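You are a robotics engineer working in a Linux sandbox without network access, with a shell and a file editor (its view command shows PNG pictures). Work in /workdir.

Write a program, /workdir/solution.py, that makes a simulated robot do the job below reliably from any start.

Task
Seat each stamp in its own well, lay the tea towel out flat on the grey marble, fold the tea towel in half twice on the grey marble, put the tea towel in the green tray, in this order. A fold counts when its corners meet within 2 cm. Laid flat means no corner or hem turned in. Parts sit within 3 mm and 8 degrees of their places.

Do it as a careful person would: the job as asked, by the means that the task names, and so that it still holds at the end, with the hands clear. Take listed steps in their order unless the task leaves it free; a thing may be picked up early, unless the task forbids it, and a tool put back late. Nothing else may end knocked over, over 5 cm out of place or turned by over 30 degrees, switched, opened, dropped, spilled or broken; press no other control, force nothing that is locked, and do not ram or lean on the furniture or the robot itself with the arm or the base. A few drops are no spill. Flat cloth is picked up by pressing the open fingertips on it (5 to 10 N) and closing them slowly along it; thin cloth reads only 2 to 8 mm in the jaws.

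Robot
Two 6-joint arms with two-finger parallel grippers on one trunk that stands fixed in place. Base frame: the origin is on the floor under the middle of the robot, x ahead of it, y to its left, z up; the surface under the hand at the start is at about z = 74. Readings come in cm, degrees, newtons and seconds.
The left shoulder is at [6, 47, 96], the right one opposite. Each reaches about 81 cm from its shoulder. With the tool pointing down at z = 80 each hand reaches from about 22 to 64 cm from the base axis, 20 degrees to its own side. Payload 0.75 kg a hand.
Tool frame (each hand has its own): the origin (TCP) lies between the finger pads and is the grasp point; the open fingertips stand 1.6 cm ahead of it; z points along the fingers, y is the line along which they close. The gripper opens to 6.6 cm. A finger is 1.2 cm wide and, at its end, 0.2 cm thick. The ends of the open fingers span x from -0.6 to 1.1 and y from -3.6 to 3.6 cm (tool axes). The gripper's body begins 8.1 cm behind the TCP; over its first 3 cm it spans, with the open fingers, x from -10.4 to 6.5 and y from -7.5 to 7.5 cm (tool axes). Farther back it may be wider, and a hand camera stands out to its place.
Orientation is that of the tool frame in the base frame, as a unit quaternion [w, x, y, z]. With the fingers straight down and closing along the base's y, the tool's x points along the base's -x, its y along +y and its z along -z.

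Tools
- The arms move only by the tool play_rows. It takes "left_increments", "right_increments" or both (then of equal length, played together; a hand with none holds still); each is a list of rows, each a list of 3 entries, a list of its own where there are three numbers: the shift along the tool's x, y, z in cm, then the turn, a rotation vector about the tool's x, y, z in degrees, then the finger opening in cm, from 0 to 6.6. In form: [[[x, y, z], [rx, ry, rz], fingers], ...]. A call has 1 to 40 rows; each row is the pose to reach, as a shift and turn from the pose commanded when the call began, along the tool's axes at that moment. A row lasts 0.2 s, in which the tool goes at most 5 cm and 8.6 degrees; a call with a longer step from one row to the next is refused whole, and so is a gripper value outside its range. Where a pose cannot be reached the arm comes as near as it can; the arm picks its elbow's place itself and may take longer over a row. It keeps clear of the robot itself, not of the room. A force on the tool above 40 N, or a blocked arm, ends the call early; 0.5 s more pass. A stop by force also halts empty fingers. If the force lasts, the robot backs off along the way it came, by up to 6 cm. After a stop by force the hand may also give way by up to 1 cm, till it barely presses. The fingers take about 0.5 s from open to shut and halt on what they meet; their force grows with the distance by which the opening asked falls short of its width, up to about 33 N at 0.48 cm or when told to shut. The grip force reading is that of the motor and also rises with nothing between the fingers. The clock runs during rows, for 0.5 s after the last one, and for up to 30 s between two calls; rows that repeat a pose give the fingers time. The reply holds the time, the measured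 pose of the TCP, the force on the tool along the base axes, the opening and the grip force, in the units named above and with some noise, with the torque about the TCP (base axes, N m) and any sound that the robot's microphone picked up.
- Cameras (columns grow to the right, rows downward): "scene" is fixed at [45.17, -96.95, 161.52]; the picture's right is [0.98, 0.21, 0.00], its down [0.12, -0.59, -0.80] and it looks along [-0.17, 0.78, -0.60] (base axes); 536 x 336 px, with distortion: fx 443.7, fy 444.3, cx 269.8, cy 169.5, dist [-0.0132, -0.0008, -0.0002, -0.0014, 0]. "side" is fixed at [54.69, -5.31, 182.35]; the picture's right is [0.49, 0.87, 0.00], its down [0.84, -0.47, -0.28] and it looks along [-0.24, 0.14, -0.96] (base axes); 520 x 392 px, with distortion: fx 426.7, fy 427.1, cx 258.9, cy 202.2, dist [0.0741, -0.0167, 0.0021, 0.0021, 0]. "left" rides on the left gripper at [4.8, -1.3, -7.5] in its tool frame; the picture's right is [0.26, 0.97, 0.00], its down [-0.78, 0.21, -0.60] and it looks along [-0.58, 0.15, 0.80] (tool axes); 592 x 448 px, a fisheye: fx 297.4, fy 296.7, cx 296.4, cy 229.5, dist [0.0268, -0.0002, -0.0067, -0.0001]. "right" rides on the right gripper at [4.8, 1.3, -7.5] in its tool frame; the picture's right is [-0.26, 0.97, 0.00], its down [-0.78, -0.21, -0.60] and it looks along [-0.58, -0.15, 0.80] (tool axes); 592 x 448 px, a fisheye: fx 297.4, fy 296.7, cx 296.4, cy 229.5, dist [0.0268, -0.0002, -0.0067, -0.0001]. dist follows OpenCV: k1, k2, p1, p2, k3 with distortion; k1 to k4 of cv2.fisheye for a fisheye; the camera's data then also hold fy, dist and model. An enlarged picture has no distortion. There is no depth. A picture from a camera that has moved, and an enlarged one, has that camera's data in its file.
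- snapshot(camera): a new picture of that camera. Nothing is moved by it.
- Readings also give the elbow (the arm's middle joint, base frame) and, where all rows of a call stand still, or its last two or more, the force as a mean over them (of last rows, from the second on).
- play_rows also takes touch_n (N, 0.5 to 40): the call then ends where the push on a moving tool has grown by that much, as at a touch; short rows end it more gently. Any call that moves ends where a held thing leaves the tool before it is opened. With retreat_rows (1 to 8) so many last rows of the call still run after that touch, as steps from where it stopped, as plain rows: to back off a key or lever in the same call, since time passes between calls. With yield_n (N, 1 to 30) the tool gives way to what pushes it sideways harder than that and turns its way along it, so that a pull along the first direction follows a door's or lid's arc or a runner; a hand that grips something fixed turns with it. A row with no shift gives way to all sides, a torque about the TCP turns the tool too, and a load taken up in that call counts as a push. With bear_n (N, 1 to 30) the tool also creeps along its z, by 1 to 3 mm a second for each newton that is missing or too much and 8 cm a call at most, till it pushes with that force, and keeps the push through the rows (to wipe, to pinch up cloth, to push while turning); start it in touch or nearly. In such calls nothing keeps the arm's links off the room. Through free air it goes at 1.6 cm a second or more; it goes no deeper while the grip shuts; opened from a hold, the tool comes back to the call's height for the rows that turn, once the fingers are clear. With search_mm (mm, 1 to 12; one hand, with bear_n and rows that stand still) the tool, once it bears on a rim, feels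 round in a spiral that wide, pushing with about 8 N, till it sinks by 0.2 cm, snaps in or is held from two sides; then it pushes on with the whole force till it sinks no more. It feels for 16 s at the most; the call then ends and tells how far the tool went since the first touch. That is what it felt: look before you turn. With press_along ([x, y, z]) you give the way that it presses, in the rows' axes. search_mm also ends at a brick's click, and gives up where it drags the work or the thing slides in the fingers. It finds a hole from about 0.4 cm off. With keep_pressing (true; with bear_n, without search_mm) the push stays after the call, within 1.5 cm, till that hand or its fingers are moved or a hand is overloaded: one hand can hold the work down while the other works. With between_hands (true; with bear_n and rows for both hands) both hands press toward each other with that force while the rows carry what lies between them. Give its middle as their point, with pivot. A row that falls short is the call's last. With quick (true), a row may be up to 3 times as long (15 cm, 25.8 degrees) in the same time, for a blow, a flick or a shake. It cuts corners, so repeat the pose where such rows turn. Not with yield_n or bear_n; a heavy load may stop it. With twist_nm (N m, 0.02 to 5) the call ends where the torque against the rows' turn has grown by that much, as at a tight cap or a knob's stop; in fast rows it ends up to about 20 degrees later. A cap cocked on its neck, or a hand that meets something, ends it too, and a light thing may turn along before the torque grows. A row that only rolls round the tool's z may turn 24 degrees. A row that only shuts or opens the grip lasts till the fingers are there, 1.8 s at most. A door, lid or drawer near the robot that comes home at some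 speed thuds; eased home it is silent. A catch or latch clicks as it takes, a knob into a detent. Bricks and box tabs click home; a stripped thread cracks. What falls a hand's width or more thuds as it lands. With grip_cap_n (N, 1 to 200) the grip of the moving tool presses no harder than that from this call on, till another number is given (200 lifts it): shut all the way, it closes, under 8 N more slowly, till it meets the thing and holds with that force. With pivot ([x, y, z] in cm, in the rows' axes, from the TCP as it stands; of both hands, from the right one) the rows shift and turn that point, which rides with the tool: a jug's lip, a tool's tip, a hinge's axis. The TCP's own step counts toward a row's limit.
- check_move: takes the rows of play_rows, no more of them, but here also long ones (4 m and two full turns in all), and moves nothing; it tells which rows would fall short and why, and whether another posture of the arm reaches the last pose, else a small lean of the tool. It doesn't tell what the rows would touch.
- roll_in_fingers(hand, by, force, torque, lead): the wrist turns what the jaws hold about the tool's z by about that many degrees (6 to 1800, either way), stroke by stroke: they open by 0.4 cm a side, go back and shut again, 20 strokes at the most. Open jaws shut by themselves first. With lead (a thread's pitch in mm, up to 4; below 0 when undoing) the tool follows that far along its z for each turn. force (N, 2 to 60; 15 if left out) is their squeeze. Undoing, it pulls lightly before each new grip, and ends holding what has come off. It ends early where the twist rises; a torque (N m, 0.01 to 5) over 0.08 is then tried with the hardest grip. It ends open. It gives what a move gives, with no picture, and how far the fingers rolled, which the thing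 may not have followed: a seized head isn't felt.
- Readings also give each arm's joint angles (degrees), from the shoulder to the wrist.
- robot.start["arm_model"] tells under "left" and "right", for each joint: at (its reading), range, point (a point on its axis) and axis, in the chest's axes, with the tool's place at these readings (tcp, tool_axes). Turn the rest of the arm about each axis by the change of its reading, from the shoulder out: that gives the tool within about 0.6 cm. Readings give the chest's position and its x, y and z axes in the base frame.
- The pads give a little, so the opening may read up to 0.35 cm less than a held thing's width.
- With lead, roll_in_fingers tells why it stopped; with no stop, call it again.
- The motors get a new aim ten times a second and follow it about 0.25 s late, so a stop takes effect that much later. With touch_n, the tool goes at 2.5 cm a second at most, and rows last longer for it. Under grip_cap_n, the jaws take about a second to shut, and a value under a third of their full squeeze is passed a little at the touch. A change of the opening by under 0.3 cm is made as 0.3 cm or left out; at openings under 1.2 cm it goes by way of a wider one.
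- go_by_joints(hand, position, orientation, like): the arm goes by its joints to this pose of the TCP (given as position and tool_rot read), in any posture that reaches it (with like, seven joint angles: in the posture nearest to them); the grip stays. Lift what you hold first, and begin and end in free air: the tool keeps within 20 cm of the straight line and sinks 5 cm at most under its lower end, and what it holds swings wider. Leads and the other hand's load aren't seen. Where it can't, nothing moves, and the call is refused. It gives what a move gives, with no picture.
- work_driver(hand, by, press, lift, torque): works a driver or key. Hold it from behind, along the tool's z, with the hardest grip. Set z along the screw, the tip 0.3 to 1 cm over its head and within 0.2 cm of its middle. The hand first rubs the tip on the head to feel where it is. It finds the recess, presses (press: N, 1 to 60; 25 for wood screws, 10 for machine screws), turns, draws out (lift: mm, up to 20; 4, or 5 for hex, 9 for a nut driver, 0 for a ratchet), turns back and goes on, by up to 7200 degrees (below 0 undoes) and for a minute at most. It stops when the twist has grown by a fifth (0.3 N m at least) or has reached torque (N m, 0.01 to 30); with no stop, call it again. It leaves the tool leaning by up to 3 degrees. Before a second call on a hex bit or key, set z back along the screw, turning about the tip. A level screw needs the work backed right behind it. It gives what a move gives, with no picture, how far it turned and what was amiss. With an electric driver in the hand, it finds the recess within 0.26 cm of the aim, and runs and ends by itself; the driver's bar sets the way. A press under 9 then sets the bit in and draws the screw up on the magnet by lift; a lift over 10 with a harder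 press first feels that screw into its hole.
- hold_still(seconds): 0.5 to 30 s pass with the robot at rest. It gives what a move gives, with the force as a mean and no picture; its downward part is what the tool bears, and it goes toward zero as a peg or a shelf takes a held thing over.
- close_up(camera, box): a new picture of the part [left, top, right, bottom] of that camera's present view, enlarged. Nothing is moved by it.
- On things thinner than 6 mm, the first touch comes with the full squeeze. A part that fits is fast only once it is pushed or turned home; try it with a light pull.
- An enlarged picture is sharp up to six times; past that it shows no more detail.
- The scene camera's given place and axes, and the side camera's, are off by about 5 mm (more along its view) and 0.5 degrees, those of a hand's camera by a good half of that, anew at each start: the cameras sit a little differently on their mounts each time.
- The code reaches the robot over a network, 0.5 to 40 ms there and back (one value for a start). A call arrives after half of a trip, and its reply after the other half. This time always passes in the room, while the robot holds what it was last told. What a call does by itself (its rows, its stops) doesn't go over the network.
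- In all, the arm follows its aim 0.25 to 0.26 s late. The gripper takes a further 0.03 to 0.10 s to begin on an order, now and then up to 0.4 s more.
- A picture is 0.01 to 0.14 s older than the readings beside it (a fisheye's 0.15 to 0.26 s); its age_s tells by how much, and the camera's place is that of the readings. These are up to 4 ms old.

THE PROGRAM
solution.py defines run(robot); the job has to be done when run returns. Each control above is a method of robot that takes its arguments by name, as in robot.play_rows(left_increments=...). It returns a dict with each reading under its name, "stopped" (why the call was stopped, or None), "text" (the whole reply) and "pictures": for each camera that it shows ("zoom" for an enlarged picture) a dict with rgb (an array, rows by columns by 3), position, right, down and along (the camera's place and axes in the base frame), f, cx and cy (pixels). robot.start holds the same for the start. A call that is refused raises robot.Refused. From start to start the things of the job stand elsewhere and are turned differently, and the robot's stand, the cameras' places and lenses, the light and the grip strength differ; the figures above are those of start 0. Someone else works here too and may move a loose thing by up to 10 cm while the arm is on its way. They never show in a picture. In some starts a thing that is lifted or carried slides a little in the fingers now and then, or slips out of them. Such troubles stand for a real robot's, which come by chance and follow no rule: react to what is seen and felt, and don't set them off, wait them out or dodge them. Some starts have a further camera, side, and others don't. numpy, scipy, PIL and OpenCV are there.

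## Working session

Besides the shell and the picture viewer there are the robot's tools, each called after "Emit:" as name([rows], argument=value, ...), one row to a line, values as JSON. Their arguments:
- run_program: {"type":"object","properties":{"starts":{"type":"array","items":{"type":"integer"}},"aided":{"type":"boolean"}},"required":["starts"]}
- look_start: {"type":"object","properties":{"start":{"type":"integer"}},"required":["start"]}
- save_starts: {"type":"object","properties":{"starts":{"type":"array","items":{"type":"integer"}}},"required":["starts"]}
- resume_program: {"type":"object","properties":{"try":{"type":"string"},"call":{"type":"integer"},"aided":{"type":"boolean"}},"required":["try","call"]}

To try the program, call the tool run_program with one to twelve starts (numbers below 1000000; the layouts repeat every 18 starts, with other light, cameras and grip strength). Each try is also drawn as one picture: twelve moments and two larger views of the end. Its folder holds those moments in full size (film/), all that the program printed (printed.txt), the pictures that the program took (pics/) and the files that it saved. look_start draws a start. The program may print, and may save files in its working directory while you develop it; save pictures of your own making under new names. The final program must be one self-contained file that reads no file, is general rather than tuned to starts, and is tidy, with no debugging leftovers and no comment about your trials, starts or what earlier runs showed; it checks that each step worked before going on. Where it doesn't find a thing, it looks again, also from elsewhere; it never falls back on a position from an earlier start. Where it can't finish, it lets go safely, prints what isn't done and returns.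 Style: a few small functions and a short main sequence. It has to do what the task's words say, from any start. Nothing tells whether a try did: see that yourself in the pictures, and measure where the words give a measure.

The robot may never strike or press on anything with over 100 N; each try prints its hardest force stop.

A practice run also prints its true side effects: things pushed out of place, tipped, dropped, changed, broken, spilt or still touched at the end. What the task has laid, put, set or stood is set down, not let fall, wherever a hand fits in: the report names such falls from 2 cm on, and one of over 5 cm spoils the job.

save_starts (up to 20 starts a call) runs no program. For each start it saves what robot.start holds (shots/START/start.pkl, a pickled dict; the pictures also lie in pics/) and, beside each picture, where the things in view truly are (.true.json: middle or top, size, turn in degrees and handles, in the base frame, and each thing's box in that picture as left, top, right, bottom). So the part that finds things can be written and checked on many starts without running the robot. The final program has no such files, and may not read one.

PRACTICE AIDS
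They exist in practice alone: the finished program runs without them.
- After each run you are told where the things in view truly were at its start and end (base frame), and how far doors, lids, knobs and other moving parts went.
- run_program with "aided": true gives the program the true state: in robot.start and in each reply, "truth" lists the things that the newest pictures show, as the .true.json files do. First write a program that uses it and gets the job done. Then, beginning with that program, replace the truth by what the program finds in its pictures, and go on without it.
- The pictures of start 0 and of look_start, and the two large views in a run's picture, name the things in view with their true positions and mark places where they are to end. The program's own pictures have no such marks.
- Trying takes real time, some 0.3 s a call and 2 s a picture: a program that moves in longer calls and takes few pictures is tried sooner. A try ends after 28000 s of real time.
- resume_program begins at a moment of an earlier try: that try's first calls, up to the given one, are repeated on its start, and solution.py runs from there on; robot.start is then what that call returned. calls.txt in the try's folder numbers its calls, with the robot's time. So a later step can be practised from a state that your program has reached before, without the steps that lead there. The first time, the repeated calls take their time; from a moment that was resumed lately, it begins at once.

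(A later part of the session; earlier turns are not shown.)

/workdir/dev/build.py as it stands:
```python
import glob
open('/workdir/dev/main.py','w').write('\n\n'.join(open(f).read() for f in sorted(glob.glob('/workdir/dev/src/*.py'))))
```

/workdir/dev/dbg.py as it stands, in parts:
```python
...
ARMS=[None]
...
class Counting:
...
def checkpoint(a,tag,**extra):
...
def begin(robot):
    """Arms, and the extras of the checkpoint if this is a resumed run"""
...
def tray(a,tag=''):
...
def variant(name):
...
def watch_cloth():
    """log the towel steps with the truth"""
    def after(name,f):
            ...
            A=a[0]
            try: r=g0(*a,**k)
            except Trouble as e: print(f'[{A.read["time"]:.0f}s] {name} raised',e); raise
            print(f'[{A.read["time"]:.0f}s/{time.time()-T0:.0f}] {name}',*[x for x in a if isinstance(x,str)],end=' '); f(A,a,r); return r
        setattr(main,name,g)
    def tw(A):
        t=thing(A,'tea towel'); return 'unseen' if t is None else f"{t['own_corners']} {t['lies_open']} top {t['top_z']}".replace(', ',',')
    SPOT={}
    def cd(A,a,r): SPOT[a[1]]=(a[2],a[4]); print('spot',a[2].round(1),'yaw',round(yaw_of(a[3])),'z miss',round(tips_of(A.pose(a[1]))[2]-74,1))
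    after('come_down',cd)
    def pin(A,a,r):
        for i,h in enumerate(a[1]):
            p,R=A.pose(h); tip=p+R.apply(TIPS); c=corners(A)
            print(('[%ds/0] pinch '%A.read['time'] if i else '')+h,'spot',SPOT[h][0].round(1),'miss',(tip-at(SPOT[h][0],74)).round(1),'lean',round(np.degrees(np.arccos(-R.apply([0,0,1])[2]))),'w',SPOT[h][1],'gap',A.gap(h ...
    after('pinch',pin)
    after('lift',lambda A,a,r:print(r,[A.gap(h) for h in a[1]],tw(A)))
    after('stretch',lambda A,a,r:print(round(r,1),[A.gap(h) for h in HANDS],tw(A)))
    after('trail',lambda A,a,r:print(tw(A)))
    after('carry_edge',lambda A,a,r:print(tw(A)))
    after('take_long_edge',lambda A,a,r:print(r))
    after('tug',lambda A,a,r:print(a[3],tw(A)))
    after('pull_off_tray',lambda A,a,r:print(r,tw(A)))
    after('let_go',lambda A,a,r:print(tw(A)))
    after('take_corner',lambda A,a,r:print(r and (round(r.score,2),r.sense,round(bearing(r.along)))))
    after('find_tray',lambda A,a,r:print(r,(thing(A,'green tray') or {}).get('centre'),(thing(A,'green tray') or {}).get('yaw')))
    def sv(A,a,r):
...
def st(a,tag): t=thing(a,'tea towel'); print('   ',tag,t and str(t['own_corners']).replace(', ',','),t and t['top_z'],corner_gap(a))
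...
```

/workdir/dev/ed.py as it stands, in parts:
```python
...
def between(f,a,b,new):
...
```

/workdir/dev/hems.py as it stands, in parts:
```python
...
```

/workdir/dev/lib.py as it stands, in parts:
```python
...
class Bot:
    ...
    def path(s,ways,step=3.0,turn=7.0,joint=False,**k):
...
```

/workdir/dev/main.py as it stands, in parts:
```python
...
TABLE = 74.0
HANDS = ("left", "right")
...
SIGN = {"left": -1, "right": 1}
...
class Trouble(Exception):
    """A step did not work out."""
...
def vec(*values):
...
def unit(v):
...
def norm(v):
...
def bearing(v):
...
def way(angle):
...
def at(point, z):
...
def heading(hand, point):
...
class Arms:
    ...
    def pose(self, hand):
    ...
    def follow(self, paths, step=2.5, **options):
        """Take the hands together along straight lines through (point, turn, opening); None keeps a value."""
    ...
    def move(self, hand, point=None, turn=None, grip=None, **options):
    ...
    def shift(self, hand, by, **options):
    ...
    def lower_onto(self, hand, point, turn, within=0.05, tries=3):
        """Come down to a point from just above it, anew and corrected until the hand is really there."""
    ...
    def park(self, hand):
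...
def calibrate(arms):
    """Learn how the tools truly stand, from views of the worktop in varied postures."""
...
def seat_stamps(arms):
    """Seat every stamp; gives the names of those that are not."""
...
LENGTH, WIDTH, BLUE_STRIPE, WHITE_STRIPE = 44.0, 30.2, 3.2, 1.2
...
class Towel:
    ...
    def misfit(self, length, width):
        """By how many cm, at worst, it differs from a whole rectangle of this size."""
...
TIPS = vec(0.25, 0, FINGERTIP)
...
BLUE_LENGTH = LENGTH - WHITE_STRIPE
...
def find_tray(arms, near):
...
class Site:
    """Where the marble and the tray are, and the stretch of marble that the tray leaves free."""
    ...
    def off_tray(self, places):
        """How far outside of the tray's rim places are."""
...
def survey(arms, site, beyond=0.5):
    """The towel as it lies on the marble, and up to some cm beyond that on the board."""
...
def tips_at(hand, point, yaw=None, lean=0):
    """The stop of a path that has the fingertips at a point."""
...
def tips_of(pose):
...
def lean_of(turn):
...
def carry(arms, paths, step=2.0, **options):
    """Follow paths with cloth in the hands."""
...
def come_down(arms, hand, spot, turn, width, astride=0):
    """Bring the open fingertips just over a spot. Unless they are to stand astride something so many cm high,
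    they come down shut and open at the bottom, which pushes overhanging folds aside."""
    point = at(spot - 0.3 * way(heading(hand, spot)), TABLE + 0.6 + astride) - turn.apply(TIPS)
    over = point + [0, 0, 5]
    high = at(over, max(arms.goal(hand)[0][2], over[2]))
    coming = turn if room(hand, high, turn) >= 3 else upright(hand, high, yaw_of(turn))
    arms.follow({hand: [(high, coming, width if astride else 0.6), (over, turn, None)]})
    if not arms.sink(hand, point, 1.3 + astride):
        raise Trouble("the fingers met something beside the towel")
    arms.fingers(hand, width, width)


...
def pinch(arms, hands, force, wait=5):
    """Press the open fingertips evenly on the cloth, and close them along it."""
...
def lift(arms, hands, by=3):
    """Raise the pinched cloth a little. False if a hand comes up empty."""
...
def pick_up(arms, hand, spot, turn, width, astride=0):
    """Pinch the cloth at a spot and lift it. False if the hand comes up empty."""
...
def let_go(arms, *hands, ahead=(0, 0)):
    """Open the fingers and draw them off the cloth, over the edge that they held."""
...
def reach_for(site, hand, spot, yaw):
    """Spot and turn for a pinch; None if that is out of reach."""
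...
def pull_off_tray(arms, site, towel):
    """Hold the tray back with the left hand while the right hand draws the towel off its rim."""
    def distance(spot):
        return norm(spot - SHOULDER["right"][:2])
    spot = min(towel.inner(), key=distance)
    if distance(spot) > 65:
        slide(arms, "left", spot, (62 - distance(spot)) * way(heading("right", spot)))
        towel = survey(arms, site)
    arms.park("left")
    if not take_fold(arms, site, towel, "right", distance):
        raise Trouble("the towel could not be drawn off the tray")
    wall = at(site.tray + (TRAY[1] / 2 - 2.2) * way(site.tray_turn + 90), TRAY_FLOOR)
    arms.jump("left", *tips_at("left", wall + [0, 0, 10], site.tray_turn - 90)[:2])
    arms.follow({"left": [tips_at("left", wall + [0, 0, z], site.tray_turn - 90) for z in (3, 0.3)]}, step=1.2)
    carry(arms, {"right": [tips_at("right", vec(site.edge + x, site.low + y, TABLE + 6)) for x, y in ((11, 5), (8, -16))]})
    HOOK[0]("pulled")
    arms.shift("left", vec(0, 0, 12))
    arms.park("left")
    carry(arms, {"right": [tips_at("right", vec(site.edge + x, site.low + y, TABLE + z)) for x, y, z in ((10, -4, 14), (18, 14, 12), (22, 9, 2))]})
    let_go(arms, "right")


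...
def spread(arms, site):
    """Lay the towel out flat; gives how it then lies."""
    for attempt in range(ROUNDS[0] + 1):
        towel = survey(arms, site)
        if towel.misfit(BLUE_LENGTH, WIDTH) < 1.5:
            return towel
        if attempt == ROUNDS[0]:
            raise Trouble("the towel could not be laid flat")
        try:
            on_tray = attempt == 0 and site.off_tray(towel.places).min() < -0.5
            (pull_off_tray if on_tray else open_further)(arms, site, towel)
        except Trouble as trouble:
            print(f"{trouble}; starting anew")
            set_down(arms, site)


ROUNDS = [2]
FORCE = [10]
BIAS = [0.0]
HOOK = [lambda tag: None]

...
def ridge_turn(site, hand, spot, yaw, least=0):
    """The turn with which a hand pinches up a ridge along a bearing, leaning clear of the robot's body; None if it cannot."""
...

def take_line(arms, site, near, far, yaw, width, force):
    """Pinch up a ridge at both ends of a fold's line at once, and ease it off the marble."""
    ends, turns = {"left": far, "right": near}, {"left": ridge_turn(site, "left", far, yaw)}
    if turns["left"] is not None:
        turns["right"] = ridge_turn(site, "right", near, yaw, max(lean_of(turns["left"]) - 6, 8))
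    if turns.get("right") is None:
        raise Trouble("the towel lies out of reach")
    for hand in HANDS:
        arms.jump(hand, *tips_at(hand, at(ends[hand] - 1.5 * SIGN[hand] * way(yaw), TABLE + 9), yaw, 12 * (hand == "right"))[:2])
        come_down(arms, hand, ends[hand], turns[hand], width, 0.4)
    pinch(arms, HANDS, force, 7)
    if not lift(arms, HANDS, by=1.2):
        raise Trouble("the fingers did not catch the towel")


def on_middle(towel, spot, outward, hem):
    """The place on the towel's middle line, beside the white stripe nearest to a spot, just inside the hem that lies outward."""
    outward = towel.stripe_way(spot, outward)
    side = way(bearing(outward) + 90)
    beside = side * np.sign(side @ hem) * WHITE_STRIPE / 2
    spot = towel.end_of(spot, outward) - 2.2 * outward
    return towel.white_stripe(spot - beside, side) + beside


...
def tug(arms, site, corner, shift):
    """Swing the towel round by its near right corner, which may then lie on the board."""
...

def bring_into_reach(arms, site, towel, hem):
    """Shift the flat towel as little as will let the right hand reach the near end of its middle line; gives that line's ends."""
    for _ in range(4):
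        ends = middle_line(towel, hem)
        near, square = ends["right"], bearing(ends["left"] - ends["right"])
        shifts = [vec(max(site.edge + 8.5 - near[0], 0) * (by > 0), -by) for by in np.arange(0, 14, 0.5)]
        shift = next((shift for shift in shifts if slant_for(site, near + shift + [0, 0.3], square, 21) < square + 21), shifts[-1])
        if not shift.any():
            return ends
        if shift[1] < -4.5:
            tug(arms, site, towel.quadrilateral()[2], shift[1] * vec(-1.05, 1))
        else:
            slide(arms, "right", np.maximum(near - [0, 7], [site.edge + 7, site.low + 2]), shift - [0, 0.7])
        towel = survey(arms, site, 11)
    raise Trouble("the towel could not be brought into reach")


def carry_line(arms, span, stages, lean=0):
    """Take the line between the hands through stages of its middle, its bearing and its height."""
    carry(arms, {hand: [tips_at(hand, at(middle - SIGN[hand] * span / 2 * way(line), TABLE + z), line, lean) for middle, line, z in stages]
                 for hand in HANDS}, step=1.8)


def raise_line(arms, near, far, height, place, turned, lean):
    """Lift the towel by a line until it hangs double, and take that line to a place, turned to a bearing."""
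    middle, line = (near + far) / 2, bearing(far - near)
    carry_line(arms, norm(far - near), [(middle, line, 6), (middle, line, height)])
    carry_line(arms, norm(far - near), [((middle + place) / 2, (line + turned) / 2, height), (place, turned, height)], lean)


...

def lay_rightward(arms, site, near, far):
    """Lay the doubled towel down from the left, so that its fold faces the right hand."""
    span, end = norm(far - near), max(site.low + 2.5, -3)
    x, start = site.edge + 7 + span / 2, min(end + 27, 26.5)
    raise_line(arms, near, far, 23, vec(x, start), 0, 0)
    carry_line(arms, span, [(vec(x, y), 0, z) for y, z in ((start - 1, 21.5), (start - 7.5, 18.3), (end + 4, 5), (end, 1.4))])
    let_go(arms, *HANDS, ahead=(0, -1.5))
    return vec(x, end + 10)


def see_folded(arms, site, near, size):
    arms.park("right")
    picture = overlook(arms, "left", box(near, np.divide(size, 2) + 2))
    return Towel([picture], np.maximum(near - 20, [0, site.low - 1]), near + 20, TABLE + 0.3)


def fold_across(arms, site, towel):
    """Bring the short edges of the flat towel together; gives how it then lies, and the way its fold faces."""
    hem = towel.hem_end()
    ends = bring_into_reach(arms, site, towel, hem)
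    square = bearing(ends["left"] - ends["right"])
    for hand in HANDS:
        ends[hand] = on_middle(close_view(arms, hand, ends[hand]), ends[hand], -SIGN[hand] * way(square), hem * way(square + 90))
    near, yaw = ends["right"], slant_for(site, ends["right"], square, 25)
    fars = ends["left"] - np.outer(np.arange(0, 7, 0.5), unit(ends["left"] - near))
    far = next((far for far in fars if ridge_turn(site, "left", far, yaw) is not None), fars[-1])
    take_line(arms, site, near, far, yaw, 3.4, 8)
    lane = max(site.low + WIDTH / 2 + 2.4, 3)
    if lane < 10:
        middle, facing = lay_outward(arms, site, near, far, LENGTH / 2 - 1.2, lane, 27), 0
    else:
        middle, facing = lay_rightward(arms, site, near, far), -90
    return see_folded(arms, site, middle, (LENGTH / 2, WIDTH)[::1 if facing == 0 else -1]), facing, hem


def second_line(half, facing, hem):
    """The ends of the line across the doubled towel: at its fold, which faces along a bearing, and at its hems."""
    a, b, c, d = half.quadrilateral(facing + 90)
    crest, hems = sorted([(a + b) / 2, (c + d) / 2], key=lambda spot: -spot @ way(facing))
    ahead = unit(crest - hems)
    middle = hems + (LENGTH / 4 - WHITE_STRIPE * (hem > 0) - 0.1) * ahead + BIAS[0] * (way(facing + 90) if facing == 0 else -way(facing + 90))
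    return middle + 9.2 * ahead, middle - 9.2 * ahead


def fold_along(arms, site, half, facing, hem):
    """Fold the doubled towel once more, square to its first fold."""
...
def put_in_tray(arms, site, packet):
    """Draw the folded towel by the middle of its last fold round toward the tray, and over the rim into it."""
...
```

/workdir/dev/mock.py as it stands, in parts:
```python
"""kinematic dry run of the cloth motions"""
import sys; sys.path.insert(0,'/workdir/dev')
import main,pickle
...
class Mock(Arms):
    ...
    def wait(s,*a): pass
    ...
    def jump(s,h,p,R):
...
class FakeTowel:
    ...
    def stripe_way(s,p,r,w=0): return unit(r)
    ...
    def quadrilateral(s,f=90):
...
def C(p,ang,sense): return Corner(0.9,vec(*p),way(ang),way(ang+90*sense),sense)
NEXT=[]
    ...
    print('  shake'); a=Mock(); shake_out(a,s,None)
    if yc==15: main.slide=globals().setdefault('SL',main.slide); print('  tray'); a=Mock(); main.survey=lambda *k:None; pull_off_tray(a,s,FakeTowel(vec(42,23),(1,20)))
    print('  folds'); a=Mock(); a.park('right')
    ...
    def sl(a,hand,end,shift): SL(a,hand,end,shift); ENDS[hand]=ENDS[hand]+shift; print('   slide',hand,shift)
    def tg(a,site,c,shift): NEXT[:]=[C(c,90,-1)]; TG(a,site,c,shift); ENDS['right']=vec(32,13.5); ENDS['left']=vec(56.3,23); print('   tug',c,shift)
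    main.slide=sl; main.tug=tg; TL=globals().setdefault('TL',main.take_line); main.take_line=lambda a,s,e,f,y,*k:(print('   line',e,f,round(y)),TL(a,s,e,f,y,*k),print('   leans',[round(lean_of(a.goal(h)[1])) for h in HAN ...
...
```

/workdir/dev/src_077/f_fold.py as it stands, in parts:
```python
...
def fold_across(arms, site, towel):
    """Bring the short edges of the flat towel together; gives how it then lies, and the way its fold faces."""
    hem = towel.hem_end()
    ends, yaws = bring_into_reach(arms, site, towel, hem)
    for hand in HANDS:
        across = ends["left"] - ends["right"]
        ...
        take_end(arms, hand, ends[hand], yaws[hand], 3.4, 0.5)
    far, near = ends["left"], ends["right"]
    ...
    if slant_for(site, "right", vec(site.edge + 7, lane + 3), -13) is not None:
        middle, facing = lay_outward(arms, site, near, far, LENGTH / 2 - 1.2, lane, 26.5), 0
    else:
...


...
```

View /tmp/a.png

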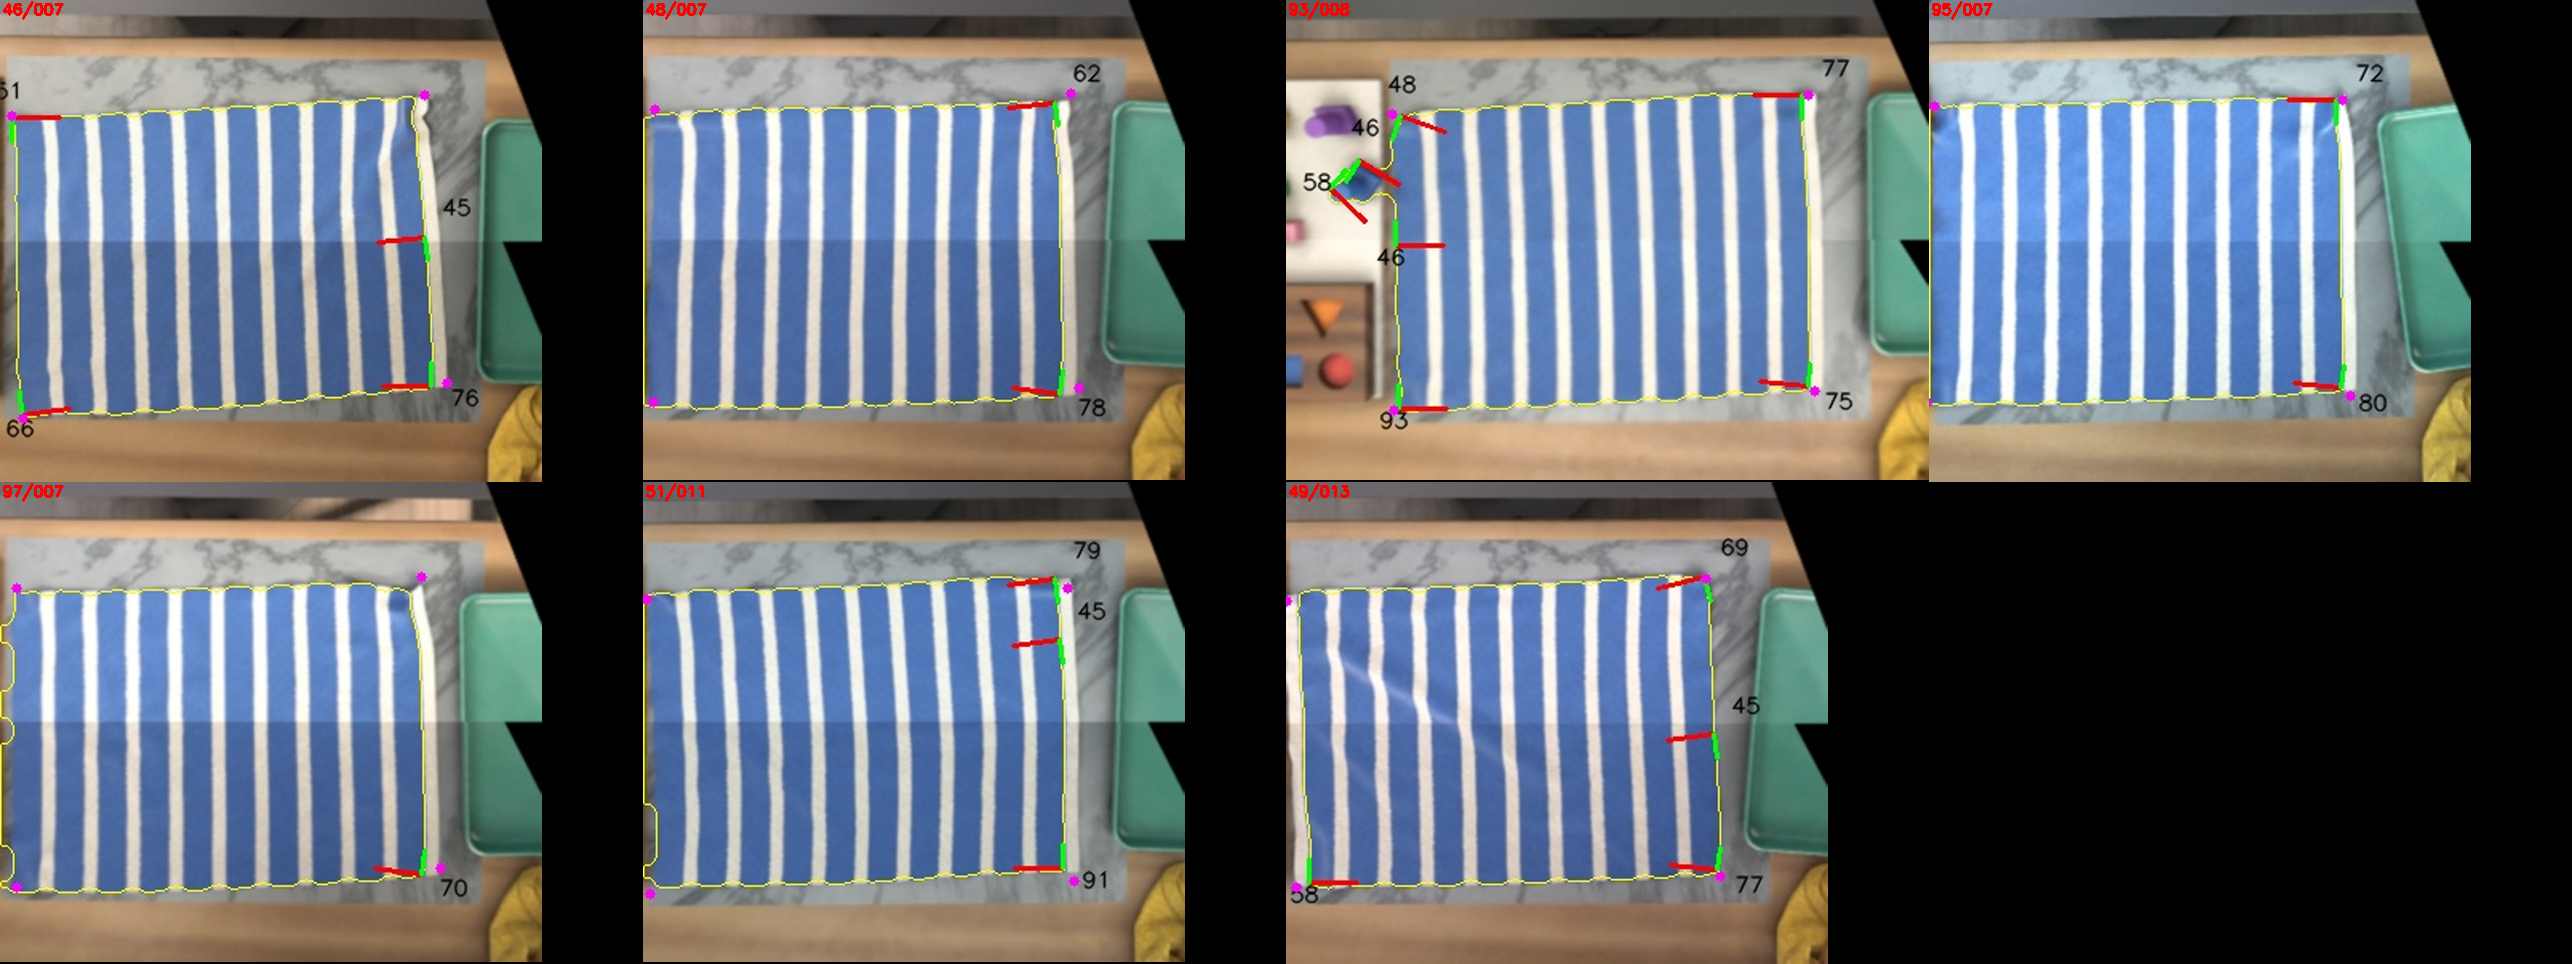

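```bash
cd /workdir; rm -rf dev/src_079; cp -r dev/src dev/src_079
python3 - <<'E'
import sys; sys.path.insert(0,'dev'); from ed import *
sub(E,'point = at(spot - 0.3 * way(heading(hand, spot)), TABLE + 0.6 + astride) - turn.apply(TIPS)','point = at(spot - 0.3 * way(heading(hand, spot)), TABLE + 0.6 + astride) - turn.apply(TIPS)')
sub(E,'''    carry(arms, {"right": [tips_at("right", vec(site.edge + x, site.low + y, TABLE + 6)) for x, y in ((11, 5), (8, -16))]})
    HOOK[0]("pulled")
    arms.shift("left", vec(0, 0, 12))
    arms.park("left")
''','''    arms.follow({"right": [tips_at("right", vec(site.edge + x, site.low + y, TABLE + 6)) for x, y in ((13, 5), (11, -14))]}, step=1.5)
    HOOK[0]("pulled")
    arms.shift("left", vec(0, 0, 12))
    site.tray, site.tray_turn = find_tray(arms, site.tray)
    arms.park("left")
''')
sub(E,'''    for attempt in range(ROUNDS[0] + 1):
        towel = survey(arms, site)
        if towel.misfit(BLUE_LENGTH, WIDTH) < 1.5:''','''    on_tray = True
    for attempt in range(ROUNDS[0] + 1):
        towel = survey(arms, site)
        if towel.misfit(BLUE_LENGTH, WIDTH) < 1.5 + 0.1 * attempt:''')
sub(E,"on_tray = attempt == 0 and site","on_tray = on_tray and site")
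between(F,'def take_line','def on_middle','''def take_line(arms, site, near, far, yaw, width, force):
    """Pinch up a ridge at both ends of a fold's line at once, and ease it off the marble."""
    ends = {"left": far, "right": near}
    turns = {"left": ridge_turn(site, "left", far, yaw), "right": ridge_turn(site, "right", near, yaw, 18)}
    if any(turn is None for turn in turns.values()):
        raise Trouble("the towel lies out of reach")
    for hand, turn in turns.items():
        point = at(ends[hand], TABLE + 0.75) - turn.apply(TIPS)
        arms.jump(hand, *tips_at(hand, at(ends[hand] - 2 * SIGN[hand] * way(yaw), TABLE + 9), yaw, 12 * (hand == "right"))[:2])
        arms.move(hand, point + [0, 0, 3.5], turn, width)
        arms.lower_onto(hand, point, turn, within=0.08)
    HOOK[0]("hover", ends)
    pinch(arms, HANDS, force, 6)
    if not lift(arms, HANDS, by=1.2):
        raise Trouble("the fingers did not catch the towel")


''')
between(F,'def tug','def bring_into_reach','''def tug(arms, site, towel, shift):
    """Swing the towel round by the near part of its right hem, which may then lie on the board."""
    _, far, near, _ = towel.quadrilateral()
    hem = unit(far - near)
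    spot, yaw = near + 4.5 * hem + 1.5 * way(bearing(hem) + 90), bearing(hem) + 90
    grip = reach_for(site, "right", np.maximum(spot, [0, site.low + 1]), yaw)
    arms.park("left")
    arms.jump("right", *tips_at("right", at(spot, TABLE + 12), yaw)[:2])
    if not grip or not pick_up(arms, "right", *grip, 4.2, astride=0.3):
        raise Trouble("the hem of the towel was not caught")
    stages = ((0.3, 3.5), (0.9, 4.5), (1, 2.3)) if shift.any() else ((0, 0.6),)
    carry(arms, {"right": [tips_at("right", at(spot + share * shift, TABLE + z), yaw + 1.5 * share * norm(shift)) for share, z in stages]}, 1.2)
    let_go(arms, "right")


''')
sub(F,"tug(arms, site, towel.quadrilateral()[2], shift[1] * vec(-1.05, 1))","tug(arms, site, towel, shift[1] * vec(-0.75, 0.9))")
between(F,'def carry_line','def raise_line','''def carry_line(arms, span, stages, lean=0, step=1.8, **options):
    """Take the line between the hands through stages of its middle, its bearing and its height."""
    carry(arms, {hand: [tips_at(hand, at(middle - SIGN[hand] * span / 2 * way(line), TABLE + z), line, lean) for middle, line, z in stages]
                 for hand in HANDS}, step, **options)


''')
between(F,'def lay_rightward','def see_folded','''def lay_rightward(arms, site, near, far):
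    """Lay the doubled towel down with a brisk pull from the left, so that its fold faces the right hand."""
    span, end = norm(far - near), site.low + 2.5
    x = site.edge + 7 + span / 2
    raise_line(arms, near, far, 23.5, vec(x, end + 24), 0, 0)
    arms.wait(1.5)
    carry_line(arms, span, [(vec(x, end + y), 0, z) for y, z in ((19.5, 21.6), (14, 18.3), (8.5, 13), (3.5, 6.5))], step=14, quick=True)
    carry_line(arms, span, [(vec(x, end), 0, 1.4)])
    let_go(arms, *HANDS, ahead=(0, -1.5))
    return vec(x, end + 10)


''')
sub(F,'''    fars = ends["left"] - np.outer(np.arange(0, 7, 0.5), unit(ends["left"] - near))
    far = next((far for far in fars if ridge_turn(site, "left", far, yaw) is not None), fars[-1])
    take_line(arms, site, near, far, yaw, 3.4, 8)
''','''    line = unit(ends["left"] - near)
    fars = ends["left"] + 0.45 * way(square + 90) - np.outer(np.arange(0, 7, 0.5), line)
    far = next((far for far in fars if ridge_turn(site, "left", far, yaw) is not None), fars[-1])
    take_line(arms, site, near, far, yaw, 3.4, 8)
    far = far + max(WIDTH - 3.8 - norm(ends["left"] - near), 0) * line
''')
sub(F,'''    ahead = unit(crest - hems)
    middle = hems + (LENGTH / 4 - WHITE_STRIPE * (hem > 0) - 0.1) * ahead + BIAS[0] * (way(facing + 90) if facing == 0 else -way(facing + 90))
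''','''    ahead = unit(unit(crest - hems) + way(bearing(half.stripe_way((crest + hems) / 2, way(facing + 90), 9)) - 90))
    middle = hems + (LENGTH / 4 - WHITE_STRIPE * (hem > 0) - 0.1) * ahead + BIAS[0] * (way(facing + 90) if facing == 0 else -way(facing + 90))
''')
sub(E,'BIAS = [0.0]','BIAS = [0.3]')
sub(E,'HOOK = [lambda tag: None]','HOOK = [lambda *tag: None]')
sub(F,"LENGTH / 2 - 1.2, lane, 27)","LENGTH / 2 - 1.2, lane, 26.5)")
s=open('dev/dbg.py').read()
s=s.replace("    after('come_down',cd)\n","    after('come_down',cd)\n    def hook(tag,ends=None):\n        A=ARMS[0]\n        if ends: SPOT.update({h:(ends[h],A.grip[h]) for h in ends})\n        if tag in('hover','pressed'): print('    ',tag,*[f'{h} {(tips_of(A.pose(h))-at(SPOT[h][0],74)).round(2)} roll {np.degrees(A.pose(h)[1].apply([0,1,0])[2]):.1f}' for h in HANDS if h in SPOT and A.grip[h]>0 and A.pose(h)[0][2]<78],end=' ')\n        st(A,tag)\n        if tag=='pulled': tray(A)\n    main.HOOK[0]=hook\n")
open('dev/dbg.py','w').write(s)
s=open('dev/mock.py').read()
s=s.replace("def tg(a,site,c,shift): NEXT[:]=[C(c,90,-1)]; TG","def tg(a,site,c,shift): TG").replace("print('   tug',c,shift)","print('   tug',shift)").replace("ENDS['right']=vec(32,13.5); ENDS['left']=vec(56.3,23)","ENDS['right']=vec(30,13); ENDS['left']=vec(53.3,20)").replace("main.survey=lambda *k:None; pull","main.survey=lambda *k:None; main.find_tray=lambda a,n:(n,0); pull")
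open('dev/mock.py','w').write(s)
E
python3 dev/build.py; python3 dev/mock.py
```

```text
yc 15
  left over 0
  edge 1
  edge 0
  shake
  tray
  folds
   line [29.3 12.4] [55.3 13.7] 15
   leans [6, 32]
   half [37.1  7.5] 0
   line [26.6  7.8] [45.   7.8] 0
   leans [0, 11]
   NEAR ['send', 'carry_line'] 18.5
   NEAR ['send', 'carry_line'] 18.2
  ok [32.2 12. ]
yc 25
   KEEPOUT ['send', 'let_go'] left 0.5 [26.5 41.4 78.4]
   KEEPOUT ['send', 'let_go'] left 0.5 [26.5 41.4 78.4]
  left over 0
  edge 1
   KEEPOUT ['send', 'let_go'] left 0.8 [26.2 41.2 78.4]
   KEEPOUT ['send', 'let_go'] left 0.8 [26.2 41.2 78.4]
  edge 0
   NOGRIP right [56. 44.] False [31. 13.]
  shake
  folds
   tug [ 6.8 -8.1]
   line [30. 13.] [53.2 20.4] 26
   leans [0, 26]
   half [40.2 12.5] -90
   line [39.9  4.6] [39.9 23. ] 90
   leans [0, 18]
  ok [32.2 13. ]
yc 5
  left over 0
  edge 1
  edge 0
  shake
  folds
   line [29.3  2.4] [53.3  3.7] 11
   leans [34, 18]
   half [37.1  3. ] 0
   line [26.6  3.3] [45.   3.3] 0
   leans [2, 11]
   NEAR ['send', 'carry_line'] 17.4
   NEAR ['send', 'carry_line'] 17.1
  ok [32.2  2. ]
```

```bash
cd /workdir; python3 - <<'E'
import sys; sys.path.insert(0,'dev'); from ed import *
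sub(F,'''    ends = {"left": far, "right": near}
    turns = {"left": ridge_turn(site, "left", far, yaw), "right": ridge_turn(site, "right", near, yaw, 18)}
    if any(turn is None for turn in turns.values()):
''','''    ends, turns = {"left": far, "right": near}, {"left": ridge_turn(site, "left", far, yaw)}
    if turns["left"] is not None:
        turns["right"] = ridge_turn(site, "right", near, yaw, max(lean_of(turns["left"]) - 6, 18))
    if turns.get("right") is None:
''')
E
python3 dev/build.py; python3 dev/mock.py | grep -c ok; cat > solution.py <<'E'
import sys; sys.path.insert(0,'/workdir/dev')
from dbg import *
def run(robot):
    a,cp=begin(robot); watch_cloth(); v=variant('r080'); main.ROUNDS[0]=4
    try:
        main.calibrate(a); site=main.Site(a)
        if site.marble[1]>20 or site.off_tray(main.survey(a,site).places).min()<-0.5:
            print('stamps',main.seat_stamps(a)); checkpoint(a,'stamps',site=site); main.ROUNDS[0]=3
        t=main.spread(a,site); checkpoint(a,'flat',site=site,towel=t)
        if v%2 and site.marble[1]<20: print('CREASE'); main.tug(a,site,t,vec(0,0)); t=main.survey(a,site)
        half,facing,hem=main.fold_across(a,site,t); checkpoint(a,'half',site=site,half=half,facing=facing,hem=hem)
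        pk=main.fold_along(a,site,half,facing,hem); checkpoint(a,'packet',site=site,packet=pk)
        main.put_in_tray(a,site,pk); st(a,'end'); tray(a)
    except Trouble as e: print('TROUBLE',e)
E
python3 -c "
import sys; sys.path.insert(0,'dev'); import dbg; dbg.watch_cloth(); print('ok')"
```

```text
3
ok
```

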